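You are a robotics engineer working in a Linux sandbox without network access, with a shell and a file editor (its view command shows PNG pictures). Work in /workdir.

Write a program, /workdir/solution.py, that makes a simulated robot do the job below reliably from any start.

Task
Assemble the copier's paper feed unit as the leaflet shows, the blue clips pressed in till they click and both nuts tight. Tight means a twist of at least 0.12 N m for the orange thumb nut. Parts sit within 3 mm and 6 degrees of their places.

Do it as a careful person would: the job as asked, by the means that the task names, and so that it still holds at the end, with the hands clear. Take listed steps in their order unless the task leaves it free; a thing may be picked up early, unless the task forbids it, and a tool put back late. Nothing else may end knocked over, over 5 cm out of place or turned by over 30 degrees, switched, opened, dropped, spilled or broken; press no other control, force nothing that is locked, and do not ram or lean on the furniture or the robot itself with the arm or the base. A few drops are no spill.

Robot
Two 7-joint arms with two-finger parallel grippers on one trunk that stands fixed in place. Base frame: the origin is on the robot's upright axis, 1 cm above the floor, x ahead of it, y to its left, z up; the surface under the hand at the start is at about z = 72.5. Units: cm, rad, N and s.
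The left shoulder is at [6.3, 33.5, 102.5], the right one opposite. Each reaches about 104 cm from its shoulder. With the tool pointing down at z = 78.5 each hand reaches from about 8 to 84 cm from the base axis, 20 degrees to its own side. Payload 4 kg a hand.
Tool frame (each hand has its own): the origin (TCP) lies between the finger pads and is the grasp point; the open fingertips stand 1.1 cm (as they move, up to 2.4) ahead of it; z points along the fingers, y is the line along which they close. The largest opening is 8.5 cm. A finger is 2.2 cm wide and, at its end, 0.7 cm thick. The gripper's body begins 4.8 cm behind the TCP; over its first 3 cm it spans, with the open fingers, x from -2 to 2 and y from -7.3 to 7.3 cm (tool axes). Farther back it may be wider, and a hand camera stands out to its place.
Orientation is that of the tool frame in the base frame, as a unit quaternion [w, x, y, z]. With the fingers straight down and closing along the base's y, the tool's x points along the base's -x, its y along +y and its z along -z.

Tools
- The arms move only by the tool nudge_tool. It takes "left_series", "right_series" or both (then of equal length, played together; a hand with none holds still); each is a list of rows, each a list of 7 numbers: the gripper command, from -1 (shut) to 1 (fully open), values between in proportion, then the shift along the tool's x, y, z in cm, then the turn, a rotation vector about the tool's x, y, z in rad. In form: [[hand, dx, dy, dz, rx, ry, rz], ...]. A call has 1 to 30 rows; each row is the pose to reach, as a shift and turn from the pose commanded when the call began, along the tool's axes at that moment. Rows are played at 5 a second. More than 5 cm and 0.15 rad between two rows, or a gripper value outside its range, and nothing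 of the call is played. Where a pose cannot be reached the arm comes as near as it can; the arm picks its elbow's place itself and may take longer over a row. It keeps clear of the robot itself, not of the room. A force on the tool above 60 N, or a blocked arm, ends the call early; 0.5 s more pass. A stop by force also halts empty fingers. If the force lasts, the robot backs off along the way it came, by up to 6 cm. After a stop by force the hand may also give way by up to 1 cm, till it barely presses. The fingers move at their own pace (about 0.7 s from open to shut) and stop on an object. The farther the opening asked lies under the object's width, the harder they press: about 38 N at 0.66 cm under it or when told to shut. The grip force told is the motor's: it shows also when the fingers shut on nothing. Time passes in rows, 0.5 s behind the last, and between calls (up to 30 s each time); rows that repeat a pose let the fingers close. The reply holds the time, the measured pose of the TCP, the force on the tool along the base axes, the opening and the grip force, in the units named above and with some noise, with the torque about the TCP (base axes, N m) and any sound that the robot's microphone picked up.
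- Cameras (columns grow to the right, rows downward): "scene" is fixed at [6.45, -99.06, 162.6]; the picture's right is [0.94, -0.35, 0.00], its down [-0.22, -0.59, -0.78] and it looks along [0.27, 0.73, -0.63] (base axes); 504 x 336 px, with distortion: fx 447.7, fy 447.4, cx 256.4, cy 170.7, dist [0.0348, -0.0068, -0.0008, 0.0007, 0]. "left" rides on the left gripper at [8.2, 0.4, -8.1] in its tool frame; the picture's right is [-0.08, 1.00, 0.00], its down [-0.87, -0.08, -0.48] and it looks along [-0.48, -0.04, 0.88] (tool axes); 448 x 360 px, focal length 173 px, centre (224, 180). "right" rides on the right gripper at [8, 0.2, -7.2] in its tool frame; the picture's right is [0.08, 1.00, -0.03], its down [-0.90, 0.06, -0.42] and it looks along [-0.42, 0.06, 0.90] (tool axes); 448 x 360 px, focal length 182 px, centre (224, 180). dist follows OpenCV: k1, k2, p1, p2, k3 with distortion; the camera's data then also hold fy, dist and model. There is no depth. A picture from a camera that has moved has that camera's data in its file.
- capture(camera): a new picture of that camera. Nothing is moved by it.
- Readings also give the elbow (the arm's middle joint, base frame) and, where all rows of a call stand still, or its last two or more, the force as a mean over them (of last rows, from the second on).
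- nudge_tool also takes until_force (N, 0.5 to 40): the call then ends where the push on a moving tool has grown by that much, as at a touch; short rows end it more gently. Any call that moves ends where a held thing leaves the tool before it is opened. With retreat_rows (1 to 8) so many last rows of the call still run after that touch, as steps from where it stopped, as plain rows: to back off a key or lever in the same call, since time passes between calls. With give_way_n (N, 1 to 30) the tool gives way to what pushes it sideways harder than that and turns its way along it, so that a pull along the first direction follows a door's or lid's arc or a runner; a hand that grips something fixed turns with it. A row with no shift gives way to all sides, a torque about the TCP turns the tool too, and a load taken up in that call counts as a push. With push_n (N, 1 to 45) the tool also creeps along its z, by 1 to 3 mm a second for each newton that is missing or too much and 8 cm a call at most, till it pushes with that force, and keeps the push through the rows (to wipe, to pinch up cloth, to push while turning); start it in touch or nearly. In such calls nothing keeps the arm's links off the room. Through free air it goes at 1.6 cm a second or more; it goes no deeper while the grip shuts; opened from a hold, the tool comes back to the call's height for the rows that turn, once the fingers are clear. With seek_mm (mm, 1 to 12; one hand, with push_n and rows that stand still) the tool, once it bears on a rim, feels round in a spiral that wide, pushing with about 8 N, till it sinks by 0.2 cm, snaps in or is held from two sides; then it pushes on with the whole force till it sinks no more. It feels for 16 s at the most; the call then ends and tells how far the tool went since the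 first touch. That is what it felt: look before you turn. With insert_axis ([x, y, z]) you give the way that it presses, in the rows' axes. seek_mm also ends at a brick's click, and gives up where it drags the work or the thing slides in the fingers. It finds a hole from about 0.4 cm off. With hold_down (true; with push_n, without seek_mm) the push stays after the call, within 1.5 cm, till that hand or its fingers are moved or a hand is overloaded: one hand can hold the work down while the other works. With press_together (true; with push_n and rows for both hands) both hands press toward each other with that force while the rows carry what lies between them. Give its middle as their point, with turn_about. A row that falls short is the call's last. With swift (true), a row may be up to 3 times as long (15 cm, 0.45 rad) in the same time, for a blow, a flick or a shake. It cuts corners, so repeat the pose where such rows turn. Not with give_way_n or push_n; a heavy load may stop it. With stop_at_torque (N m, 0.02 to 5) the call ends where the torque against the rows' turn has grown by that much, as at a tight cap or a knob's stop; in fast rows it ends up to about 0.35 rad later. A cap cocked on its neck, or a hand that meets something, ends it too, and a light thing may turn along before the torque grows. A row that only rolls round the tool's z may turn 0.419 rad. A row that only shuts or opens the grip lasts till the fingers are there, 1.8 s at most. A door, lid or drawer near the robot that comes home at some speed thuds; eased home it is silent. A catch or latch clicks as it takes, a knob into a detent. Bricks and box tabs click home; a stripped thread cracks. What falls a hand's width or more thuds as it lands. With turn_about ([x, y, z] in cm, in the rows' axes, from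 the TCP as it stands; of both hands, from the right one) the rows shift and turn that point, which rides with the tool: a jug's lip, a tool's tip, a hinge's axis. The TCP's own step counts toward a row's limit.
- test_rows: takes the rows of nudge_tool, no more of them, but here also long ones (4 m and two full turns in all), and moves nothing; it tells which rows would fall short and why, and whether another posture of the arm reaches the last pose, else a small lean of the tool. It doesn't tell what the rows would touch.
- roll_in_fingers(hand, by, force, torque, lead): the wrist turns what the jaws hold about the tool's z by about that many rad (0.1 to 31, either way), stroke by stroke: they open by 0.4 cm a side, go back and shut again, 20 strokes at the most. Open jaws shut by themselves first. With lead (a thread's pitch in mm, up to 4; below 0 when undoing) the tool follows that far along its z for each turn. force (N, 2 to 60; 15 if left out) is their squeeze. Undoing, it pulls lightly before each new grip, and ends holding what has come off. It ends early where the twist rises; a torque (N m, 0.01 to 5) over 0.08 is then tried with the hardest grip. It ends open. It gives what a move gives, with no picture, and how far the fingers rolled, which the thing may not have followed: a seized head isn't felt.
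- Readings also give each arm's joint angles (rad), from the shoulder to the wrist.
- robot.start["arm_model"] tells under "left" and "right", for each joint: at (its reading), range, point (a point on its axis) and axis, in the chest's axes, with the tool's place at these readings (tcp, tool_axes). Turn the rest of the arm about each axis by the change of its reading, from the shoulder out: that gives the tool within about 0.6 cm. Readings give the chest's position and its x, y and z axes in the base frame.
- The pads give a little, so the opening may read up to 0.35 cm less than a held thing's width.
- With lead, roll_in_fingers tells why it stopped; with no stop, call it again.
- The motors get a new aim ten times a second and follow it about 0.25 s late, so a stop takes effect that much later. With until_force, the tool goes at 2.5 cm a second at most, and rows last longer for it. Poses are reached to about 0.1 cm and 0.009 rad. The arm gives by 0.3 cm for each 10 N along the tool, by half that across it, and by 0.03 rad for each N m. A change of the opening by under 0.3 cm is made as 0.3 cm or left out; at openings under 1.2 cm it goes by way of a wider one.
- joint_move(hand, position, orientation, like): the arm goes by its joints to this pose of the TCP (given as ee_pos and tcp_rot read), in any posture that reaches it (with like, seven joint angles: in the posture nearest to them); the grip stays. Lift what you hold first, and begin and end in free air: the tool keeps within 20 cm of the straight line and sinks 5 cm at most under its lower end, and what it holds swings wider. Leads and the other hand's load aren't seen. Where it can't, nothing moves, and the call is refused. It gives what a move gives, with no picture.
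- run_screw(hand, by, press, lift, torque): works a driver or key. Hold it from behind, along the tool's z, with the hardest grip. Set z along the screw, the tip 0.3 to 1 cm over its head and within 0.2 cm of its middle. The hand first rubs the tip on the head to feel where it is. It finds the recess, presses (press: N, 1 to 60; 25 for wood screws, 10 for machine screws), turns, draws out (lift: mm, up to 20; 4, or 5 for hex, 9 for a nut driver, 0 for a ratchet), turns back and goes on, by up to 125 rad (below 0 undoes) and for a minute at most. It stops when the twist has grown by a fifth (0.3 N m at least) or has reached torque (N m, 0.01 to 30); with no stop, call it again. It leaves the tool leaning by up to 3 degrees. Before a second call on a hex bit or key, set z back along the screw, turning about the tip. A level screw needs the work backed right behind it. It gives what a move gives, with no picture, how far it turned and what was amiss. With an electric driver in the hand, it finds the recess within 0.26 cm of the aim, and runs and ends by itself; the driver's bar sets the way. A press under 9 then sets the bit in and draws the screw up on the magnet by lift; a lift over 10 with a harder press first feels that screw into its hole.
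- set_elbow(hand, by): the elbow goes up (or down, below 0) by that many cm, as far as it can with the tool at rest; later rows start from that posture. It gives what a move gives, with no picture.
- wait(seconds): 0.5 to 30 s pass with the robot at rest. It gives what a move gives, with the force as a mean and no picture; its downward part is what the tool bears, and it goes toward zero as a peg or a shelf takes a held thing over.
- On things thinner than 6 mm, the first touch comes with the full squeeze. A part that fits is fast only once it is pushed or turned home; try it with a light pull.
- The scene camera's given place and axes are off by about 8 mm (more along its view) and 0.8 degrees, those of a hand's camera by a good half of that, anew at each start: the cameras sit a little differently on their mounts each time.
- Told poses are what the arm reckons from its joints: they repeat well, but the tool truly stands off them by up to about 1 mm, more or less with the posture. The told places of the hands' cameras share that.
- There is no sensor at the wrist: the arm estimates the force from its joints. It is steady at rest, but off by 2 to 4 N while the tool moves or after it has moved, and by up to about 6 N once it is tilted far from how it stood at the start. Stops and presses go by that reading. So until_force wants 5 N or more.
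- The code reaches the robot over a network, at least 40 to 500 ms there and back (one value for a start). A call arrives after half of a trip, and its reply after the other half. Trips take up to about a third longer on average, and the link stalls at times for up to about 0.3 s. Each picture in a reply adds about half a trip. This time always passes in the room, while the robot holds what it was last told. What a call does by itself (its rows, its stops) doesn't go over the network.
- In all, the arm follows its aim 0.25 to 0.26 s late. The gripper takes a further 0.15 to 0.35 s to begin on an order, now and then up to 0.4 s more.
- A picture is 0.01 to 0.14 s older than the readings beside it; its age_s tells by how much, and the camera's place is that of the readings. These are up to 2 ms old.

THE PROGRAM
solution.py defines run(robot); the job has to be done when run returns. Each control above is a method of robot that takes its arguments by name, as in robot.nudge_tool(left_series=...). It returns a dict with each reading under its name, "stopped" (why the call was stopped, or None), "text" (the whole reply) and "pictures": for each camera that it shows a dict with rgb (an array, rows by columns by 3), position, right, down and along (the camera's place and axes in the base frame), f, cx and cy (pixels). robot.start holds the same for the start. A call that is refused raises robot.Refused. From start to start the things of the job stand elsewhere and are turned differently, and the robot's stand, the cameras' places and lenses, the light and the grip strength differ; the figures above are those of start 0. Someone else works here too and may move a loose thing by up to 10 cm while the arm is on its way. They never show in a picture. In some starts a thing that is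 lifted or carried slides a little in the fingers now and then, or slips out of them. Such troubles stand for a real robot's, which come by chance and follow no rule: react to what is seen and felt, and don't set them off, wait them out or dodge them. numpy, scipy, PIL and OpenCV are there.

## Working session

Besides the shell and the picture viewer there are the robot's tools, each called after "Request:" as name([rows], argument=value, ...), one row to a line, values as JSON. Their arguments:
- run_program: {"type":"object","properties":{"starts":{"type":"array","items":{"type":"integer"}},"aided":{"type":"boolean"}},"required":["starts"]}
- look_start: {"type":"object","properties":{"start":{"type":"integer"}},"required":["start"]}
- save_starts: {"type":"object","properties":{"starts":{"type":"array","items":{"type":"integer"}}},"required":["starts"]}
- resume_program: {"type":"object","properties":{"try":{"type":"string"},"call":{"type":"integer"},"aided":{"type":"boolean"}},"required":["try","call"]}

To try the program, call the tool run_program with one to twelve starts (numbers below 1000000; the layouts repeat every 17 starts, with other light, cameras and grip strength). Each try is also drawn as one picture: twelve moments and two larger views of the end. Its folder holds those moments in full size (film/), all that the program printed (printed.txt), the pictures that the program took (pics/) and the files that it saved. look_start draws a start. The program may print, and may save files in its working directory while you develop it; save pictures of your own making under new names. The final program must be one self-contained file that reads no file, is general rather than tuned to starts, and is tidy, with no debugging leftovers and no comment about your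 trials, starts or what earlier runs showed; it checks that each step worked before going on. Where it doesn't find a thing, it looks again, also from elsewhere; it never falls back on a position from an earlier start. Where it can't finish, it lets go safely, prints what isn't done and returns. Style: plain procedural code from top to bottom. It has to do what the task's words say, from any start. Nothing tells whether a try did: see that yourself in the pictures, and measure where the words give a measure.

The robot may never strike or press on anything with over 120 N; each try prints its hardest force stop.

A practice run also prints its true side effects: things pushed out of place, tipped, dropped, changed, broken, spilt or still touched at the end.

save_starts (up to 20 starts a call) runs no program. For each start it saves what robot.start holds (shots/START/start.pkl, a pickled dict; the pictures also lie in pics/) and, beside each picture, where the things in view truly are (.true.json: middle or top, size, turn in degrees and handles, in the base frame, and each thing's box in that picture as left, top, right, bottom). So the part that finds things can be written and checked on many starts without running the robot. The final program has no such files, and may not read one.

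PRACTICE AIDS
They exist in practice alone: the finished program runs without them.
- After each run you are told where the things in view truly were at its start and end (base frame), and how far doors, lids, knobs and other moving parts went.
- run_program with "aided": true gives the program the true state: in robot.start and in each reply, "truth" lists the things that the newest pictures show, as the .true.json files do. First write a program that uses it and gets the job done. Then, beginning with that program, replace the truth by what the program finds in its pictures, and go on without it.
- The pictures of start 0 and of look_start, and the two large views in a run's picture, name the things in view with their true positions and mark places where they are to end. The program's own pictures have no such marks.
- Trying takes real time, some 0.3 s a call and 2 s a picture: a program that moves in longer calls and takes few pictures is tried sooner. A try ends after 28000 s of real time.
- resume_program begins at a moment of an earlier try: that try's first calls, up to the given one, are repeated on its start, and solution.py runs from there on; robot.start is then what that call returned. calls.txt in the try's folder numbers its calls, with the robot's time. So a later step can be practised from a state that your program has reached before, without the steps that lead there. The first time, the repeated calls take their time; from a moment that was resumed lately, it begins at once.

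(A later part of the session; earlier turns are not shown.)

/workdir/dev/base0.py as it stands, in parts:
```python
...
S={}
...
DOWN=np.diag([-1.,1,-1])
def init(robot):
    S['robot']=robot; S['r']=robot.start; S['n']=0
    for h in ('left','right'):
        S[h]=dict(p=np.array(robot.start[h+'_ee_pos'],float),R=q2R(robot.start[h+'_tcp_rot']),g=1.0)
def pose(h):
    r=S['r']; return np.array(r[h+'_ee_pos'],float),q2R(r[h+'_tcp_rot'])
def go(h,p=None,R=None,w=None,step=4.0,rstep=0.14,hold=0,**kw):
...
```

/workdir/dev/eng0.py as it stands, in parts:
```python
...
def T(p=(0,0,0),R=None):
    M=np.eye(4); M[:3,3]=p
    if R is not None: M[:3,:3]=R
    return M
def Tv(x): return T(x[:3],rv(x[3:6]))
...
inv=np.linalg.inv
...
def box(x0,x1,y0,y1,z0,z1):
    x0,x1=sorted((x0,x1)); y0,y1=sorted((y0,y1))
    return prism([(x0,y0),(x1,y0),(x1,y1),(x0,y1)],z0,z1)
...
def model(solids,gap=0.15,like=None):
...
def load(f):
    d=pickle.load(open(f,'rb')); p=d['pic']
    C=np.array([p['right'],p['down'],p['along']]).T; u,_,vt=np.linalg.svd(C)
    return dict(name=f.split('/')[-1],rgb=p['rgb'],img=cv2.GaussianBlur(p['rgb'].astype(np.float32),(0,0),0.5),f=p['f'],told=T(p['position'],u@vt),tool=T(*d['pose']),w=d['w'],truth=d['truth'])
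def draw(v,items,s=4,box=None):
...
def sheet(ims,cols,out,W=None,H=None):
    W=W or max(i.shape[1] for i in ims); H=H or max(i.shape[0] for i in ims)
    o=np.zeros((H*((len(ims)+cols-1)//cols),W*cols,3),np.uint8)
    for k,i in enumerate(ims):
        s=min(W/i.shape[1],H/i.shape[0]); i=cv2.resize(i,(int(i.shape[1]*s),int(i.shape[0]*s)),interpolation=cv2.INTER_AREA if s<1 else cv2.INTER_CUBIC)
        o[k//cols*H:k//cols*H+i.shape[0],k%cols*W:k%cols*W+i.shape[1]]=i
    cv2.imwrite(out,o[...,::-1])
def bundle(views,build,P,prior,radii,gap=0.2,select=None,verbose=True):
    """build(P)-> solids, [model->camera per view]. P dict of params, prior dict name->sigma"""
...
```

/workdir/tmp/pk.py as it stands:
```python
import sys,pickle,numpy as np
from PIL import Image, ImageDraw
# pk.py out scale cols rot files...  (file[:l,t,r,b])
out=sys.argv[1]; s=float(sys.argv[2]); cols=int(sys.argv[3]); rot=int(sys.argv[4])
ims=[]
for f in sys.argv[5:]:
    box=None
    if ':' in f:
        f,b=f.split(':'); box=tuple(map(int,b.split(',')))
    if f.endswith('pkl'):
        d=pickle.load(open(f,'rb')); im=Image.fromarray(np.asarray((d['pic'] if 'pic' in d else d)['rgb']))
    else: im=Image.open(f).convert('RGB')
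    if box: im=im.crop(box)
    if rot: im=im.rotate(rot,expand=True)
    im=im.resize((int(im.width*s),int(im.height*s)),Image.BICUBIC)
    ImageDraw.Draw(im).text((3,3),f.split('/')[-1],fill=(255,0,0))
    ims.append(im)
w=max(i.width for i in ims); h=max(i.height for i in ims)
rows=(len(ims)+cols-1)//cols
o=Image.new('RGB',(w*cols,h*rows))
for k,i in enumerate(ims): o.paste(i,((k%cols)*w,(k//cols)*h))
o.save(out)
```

```bash
cd /workdir && d=runs/006_start0; python3 tmp/pk.py tmp/a.png 1.3 3 180 $d/g8.5.pkl $d/g3.pkl $d/g1.5.pkl $d/o1.pkl $d/o2.pkl $d/o3.pkl; cat > dev/e4.py <<'E'
def run(robot):
    init(robot); h='right'
    go(h,[52,-22,88],DOWN,w=1.5)
    def seq(name,ds,**kw):
        o=[]
        for d in ds:
            go(h,S[h]['p']+d,**kw); o.append(' '.join('%3.0f'%x for x in 100*(pose(h)[0]-S[h]['p'])))
        print(name.ljust(8),' | '.join(o))
    seq('zero',[[0,0,0]]*5)
    seq('x.02',[[.02,0,0]]*6+[[-.02,0,0]]*6)
    seq('y.02',[[0,.02,0]]*6+[[0,-.02,0]]*6)
    seq('y.003',[[0,.003,0]]*4+[[0,-.003,0]]*4)
    seq('z-.3',[[0,0,-.3]]*8)
    seq('z+.3',[[0,0,.3]]*8)
    seq('z-1',[[0,0,-1]]*5)
    seq('z+1',[[0,0,1]]*5)
    seq('z-1 slow',[[0,0,-1]]*5,step=.1)
    seq('z-.5 uf',[[0,0,-.5]]*5,step=.1,until_force=5)
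    seq('z+-3',[[0,0,3],[0,0,-3]]*3)
    seq('z+-3 h',[[0,0,3],[0,0,-3]]*3,hold=4)
    seq('x1',[[1,0,0]]*4+[[-1,0,0]]*4)
    seq('y1',[[0,1,0]]*4+[[0,-1,0]]*4)
E
cat dev/base0.py dev/e4.py > solution.py
```

```text
(no output)
```

Request:
run_program(starts=[0])

```text
start 0: the program ran to its end; ended at 106 s after 102 calls; force stops 0; side effects: none; picture: runs/007_start0/film.png
truly, at the start (base frame, cm): pad spring middle [42.1, 3.9, 73.7], turned 156.0 degrees; cork separation pad middle [41.3, -5.4, 74.2], turned -84.0 degrees; white bearing middle [34.9, -2.3, 74.0], turned 171.0 degrees; white bearing middle [46.3, 20.3, 74.0], turned -160.0 degrees; white bearing middle [37.6, -9.5, 74.0], turned -149.0 degrees; white bearing middle [38.2, -32.0, 74.0], turned -6.0 degrees; green pick roller shaft middle [57.8, 26.0, 75.8], turned -84.0 degrees; black transport roller shaft middle [63.5, -25.7, 75.8], turned -84.0 degrees; paper guide middle [51.1, 25.0, 74.6], turned -91.0 degrees; blue bearing clip middle [32.9, 12.5, 73.8], turned 41.0 degrees; blue bearing clip middle [38.3, 4.0, 73.8], turned 144.0 degrees; blue bearing clip middle [42.2, -34.9, 73.8], turned -105.0 degrees; orange thumb nut middle [58.5, 5.8, 73.8], turned 35.0 degrees; orange thumb nut middle [40.0, -20.9, 73.8], turned -166.0 degrees; feed unit frame middle [51.5, -0.4, 76.4], turned -84.0 degrees; feed unit job board middle [50.1, -0.6, 74.3], turned -84.0 degrees
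truly, at the end (base frame, cm): pad spring middle [42.1, 3.9, 73.7], turned 156.0 degrees; cork separation pad middle [41.3, -5.4, 74.2], turned -84.0 degrees; white bearing middle [34.9, -2.3, 74.0], turned 171.0 degrees; white bearing middle [46.3, 20.3, 74.0], turned -160.0 degrees; white bearing middle [37.6, -9.5, 74.0], turned -149.0 degrees; white bearing middle [38.2, -32.0, 74.0], turned -6.0 degrees; green pick roller shaft middle [57.8, 26.0, 75.8], turned -84.0 degrees; black transport roller shaft middle [63.5, -25.7, 75.8], turned -84.0 degrees; paper guide middle [51.1, 25.0, 74.6], turned -91.0 degrees; blue bearing clip middle [38.3, 4.0, 73.8], turned 144.0 degrees; blue bearing clip middle [42.2, -34.9, 73.8], turned -105.0 degrees; orange thumb nut middle [58.5, 5.8, 73.8], turned 35.0 degrees; orange thumb nut middle [40.0, -20.9, 73.8], turned -166.0 degrees; feed unit frame middle [51.5, -0.4, 76.4], turned -84.0 degrees; feed unit job board middle [50.1, -0.6, 74.3], turned -84.0 degrees; feed unit leaflet middle [79.7, 0.0, 85.8], turned -84.0 degrees
zero       0   3  -2 |   0   3  -1 |   0   3  -1 |   0   3  -1 |   0   3  -1
x.02      -2   3  -1 |   5   1  -1 |   2   2  -1 |  -0   2  -1 |  -2   2  -1 |  -4   2  -1 |  -2   2  -1 |  -0   2  -1 |   2   2  -1 |   4   2  -1 |   6   2  -1 |   0   6   0
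y.02       0   4  -1 |   0   2  -1 |   0   0  -1 |   0  -2  -1 |   4   2   0 |   4   0   0 |   4   2   1 |   4   4   0 |  -3  -2   0 |  -2   0   1 |  -3   2   0 |  -3   4   1
y.003     -3   4   0 |  -3   3   1 |  -3   3   1 |  -3   3   0 |  -3   3   0 |  -3   3   1 |  -3   4   1 |  -3   4   1
z-.3       2   5  -6 |   1   4  -2 |   2   2   6 |   3   3  -0 |   4   4  -1 |   5   5  -0 |   2   3  -7 |   3   1   4
z+.3      -1   6   2 |   0   4   5 |  -2   2   5 |   0   1  -6 |   0   1  -2 |   0   1   2 |   2   5   1 |  -2   1   1
z-1        2   2  -3 |   5   3   5 |   4   3  -3 |   0   2   3 |   3   6  -4
z+1        1   1   3 |  -2  -1   4 |  -4  -1   4 |   3  -1   1 |   2   2   2
z-1 slow   1   1  -1 |   4   2   0 |   3  -1  -1 |   0   4  -5 |   2  -1  -3
z-.5 uf    2  -1   1 |   5   1   0 |   0  -1   0 |   2   1   1 |   4   0  -3
z+-3      -3  -4   6 |  -2   0  -2 |   4   4   4 |   6   6  -2 |   2  -1   6 |   4   5   3
z+-3 h     0   3   5 |   1   3   7 |   5  -6  -2 |  -5   3   3 |   6   4  -2 |  -1   8  -2
x1         2  -3   1 |   6   3   2 |  -1   6   1 |   0  -2  -1 |   1  -2  -1 |   1  -2  -4 |  -3  -2   5 |   0  -1  -2
y1         3   4   0 |   1   4   0 |   2   2  -1 |  -1   1   0 |   1   1   1 |  -2   4  -2 |  -8   5  -3 |  -3  -2  -3
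```

View /workdir/tmp/a.png

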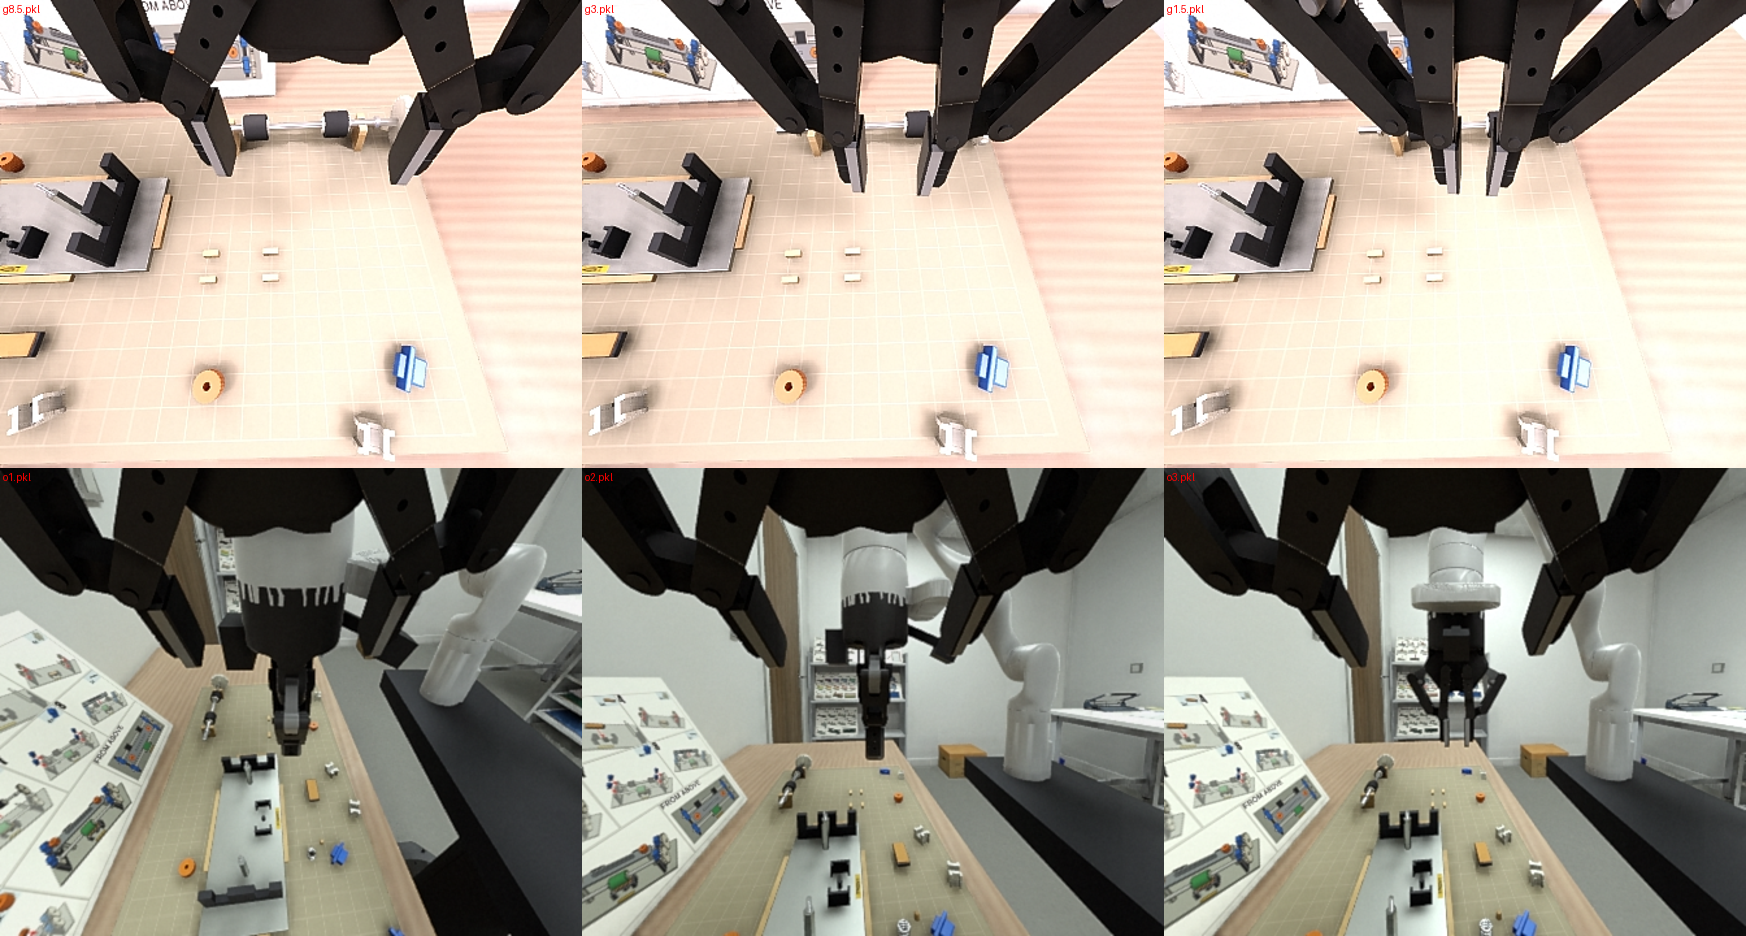

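```bash
cd /workdir
cd dev && export OPENBLAS_NUM_THREADS=1 && cat > fit_fing.py <<'E'
from eng0 import *
PF=pickle.load(open('frameP.pkl','rb')); C=Tv([PF[f'c{k}'] for k in range(6)])
import glob
V=[load(f) for f in glob.glob('../runs/004_start0/*.pkl') if 'green' not in f and 'guide' not in f]
Ms=np.array([inv(v['tool'])@v['told'] for v in V]); mount=T(Ms[:,:3,3].mean(0),Rot.from_matrix(Ms[:,:3,:3]).mean().as_matrix())
print(Ms[:,:3,3].std(0),(mount@C).round(3))
ims=[]
for w in (8.5,6,3,1.5):
    views=[load(f'../runs/006_start0/g{w}.pkl')]; views[0]['vmax']=360; W=views[0]['w']
    tip=np.sqrt(5.75**2-(W/2-.57)**2)-3.3
    def build(P):
        return [box(-P['x1'],P['x0'],P['y0']+a*(W/2+P['dy']),P['y0']+a*(W/2+P['t']),tip-3.75,tip+P['dz']) for a in (-1,1)],[inv(mount@C)@Tv([0,0,0,P['rx'],0,P['rz']])]
    P=dict(x0=1.1,x1=1.1,y0=0,dy=0,t=.7,dz=0,bias=.09,rx=0,rz=0)
    P=bundle(views,build,P,dict(x0=.1,x1=.1,y0=.1,dy=.1,t=.1,dz=.1,rx=.003,rz=.003),[4,3,2,2,1.5],0.08,select=lambda m,i,uv,n,sil,*a:sil&((m['p'][i,2]>tip-.5)|(np.abs(m['p'][i,1])<W/2+.2)))
    S,M=build(P); ims.append(draw(views[0],[(model(S,.1),M[0])],5,'auto'))
sheet(ims[::2],1,'../tmp/a.png',1200,420)
E
python3 fit_fing.py; cd ..; python3 tmp/pk.py tmp/b.png 0.65 6 180 $(for s in 1 2 3 5 6 7 9 13 15 16 17 18; do echo shots/$s/pics/000_right.png shots/$s/pics/000_left.png; done)
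```

```text
[0.02169676 0.02867398 0.01698372] [[ 0.081 -0.905 -0.418  8.815]
 [ 0.996  0.062  0.058  0.074]
 [-0.027 -0.421  0.907 -9.216]
 [ 0.     0.     0.     1.   ]]
R 1.5 n 178 med 0.07821244194467641
x0=0.8869(0.021)  x1=1.0654(0.017)  y0=-0.0014(0.005)  dy=-0.0076(0.008)  t=0.7956(0.018)  dz=-0.0529(0.024)  rx=0.0000(0.002)  rz=-0.0008(0.002)
R 1.5 n 180 med 0.09109271056984533
x0=0.8929(0.024)  x1=1.0773(0.017)  y0=0.0008(0.005)  dy=-0.0178(0.007)  t=0.7515(0.016)  dz=-0.0472(0.031)  rx=-0.0003(0.002)  rz=-0.0007(0.002)
R 1.5 n 174 med 0.10915478137638474
x0=0.9440(0.036)  x1=1.0896(0.026)  y0=-0.0011(0.005)  dy=0.0124(0.005)  t=0.7137(0.016)  dz=-0.1139(0.050)  rx=0.0004(0.002)  rz=0.0004(0.002)
R 1.5 n 175 med 0.11975906144605206
x0=0.9292(0.047)  x1=1.0822(0.022)  y0=0.0053(0.005)  dy=0.0090(0.004)  t=0.6964(0.015)  dz=-0.0924(0.068)  rx=0.0004(0.002)  rz=-0.0001(0.003)
```

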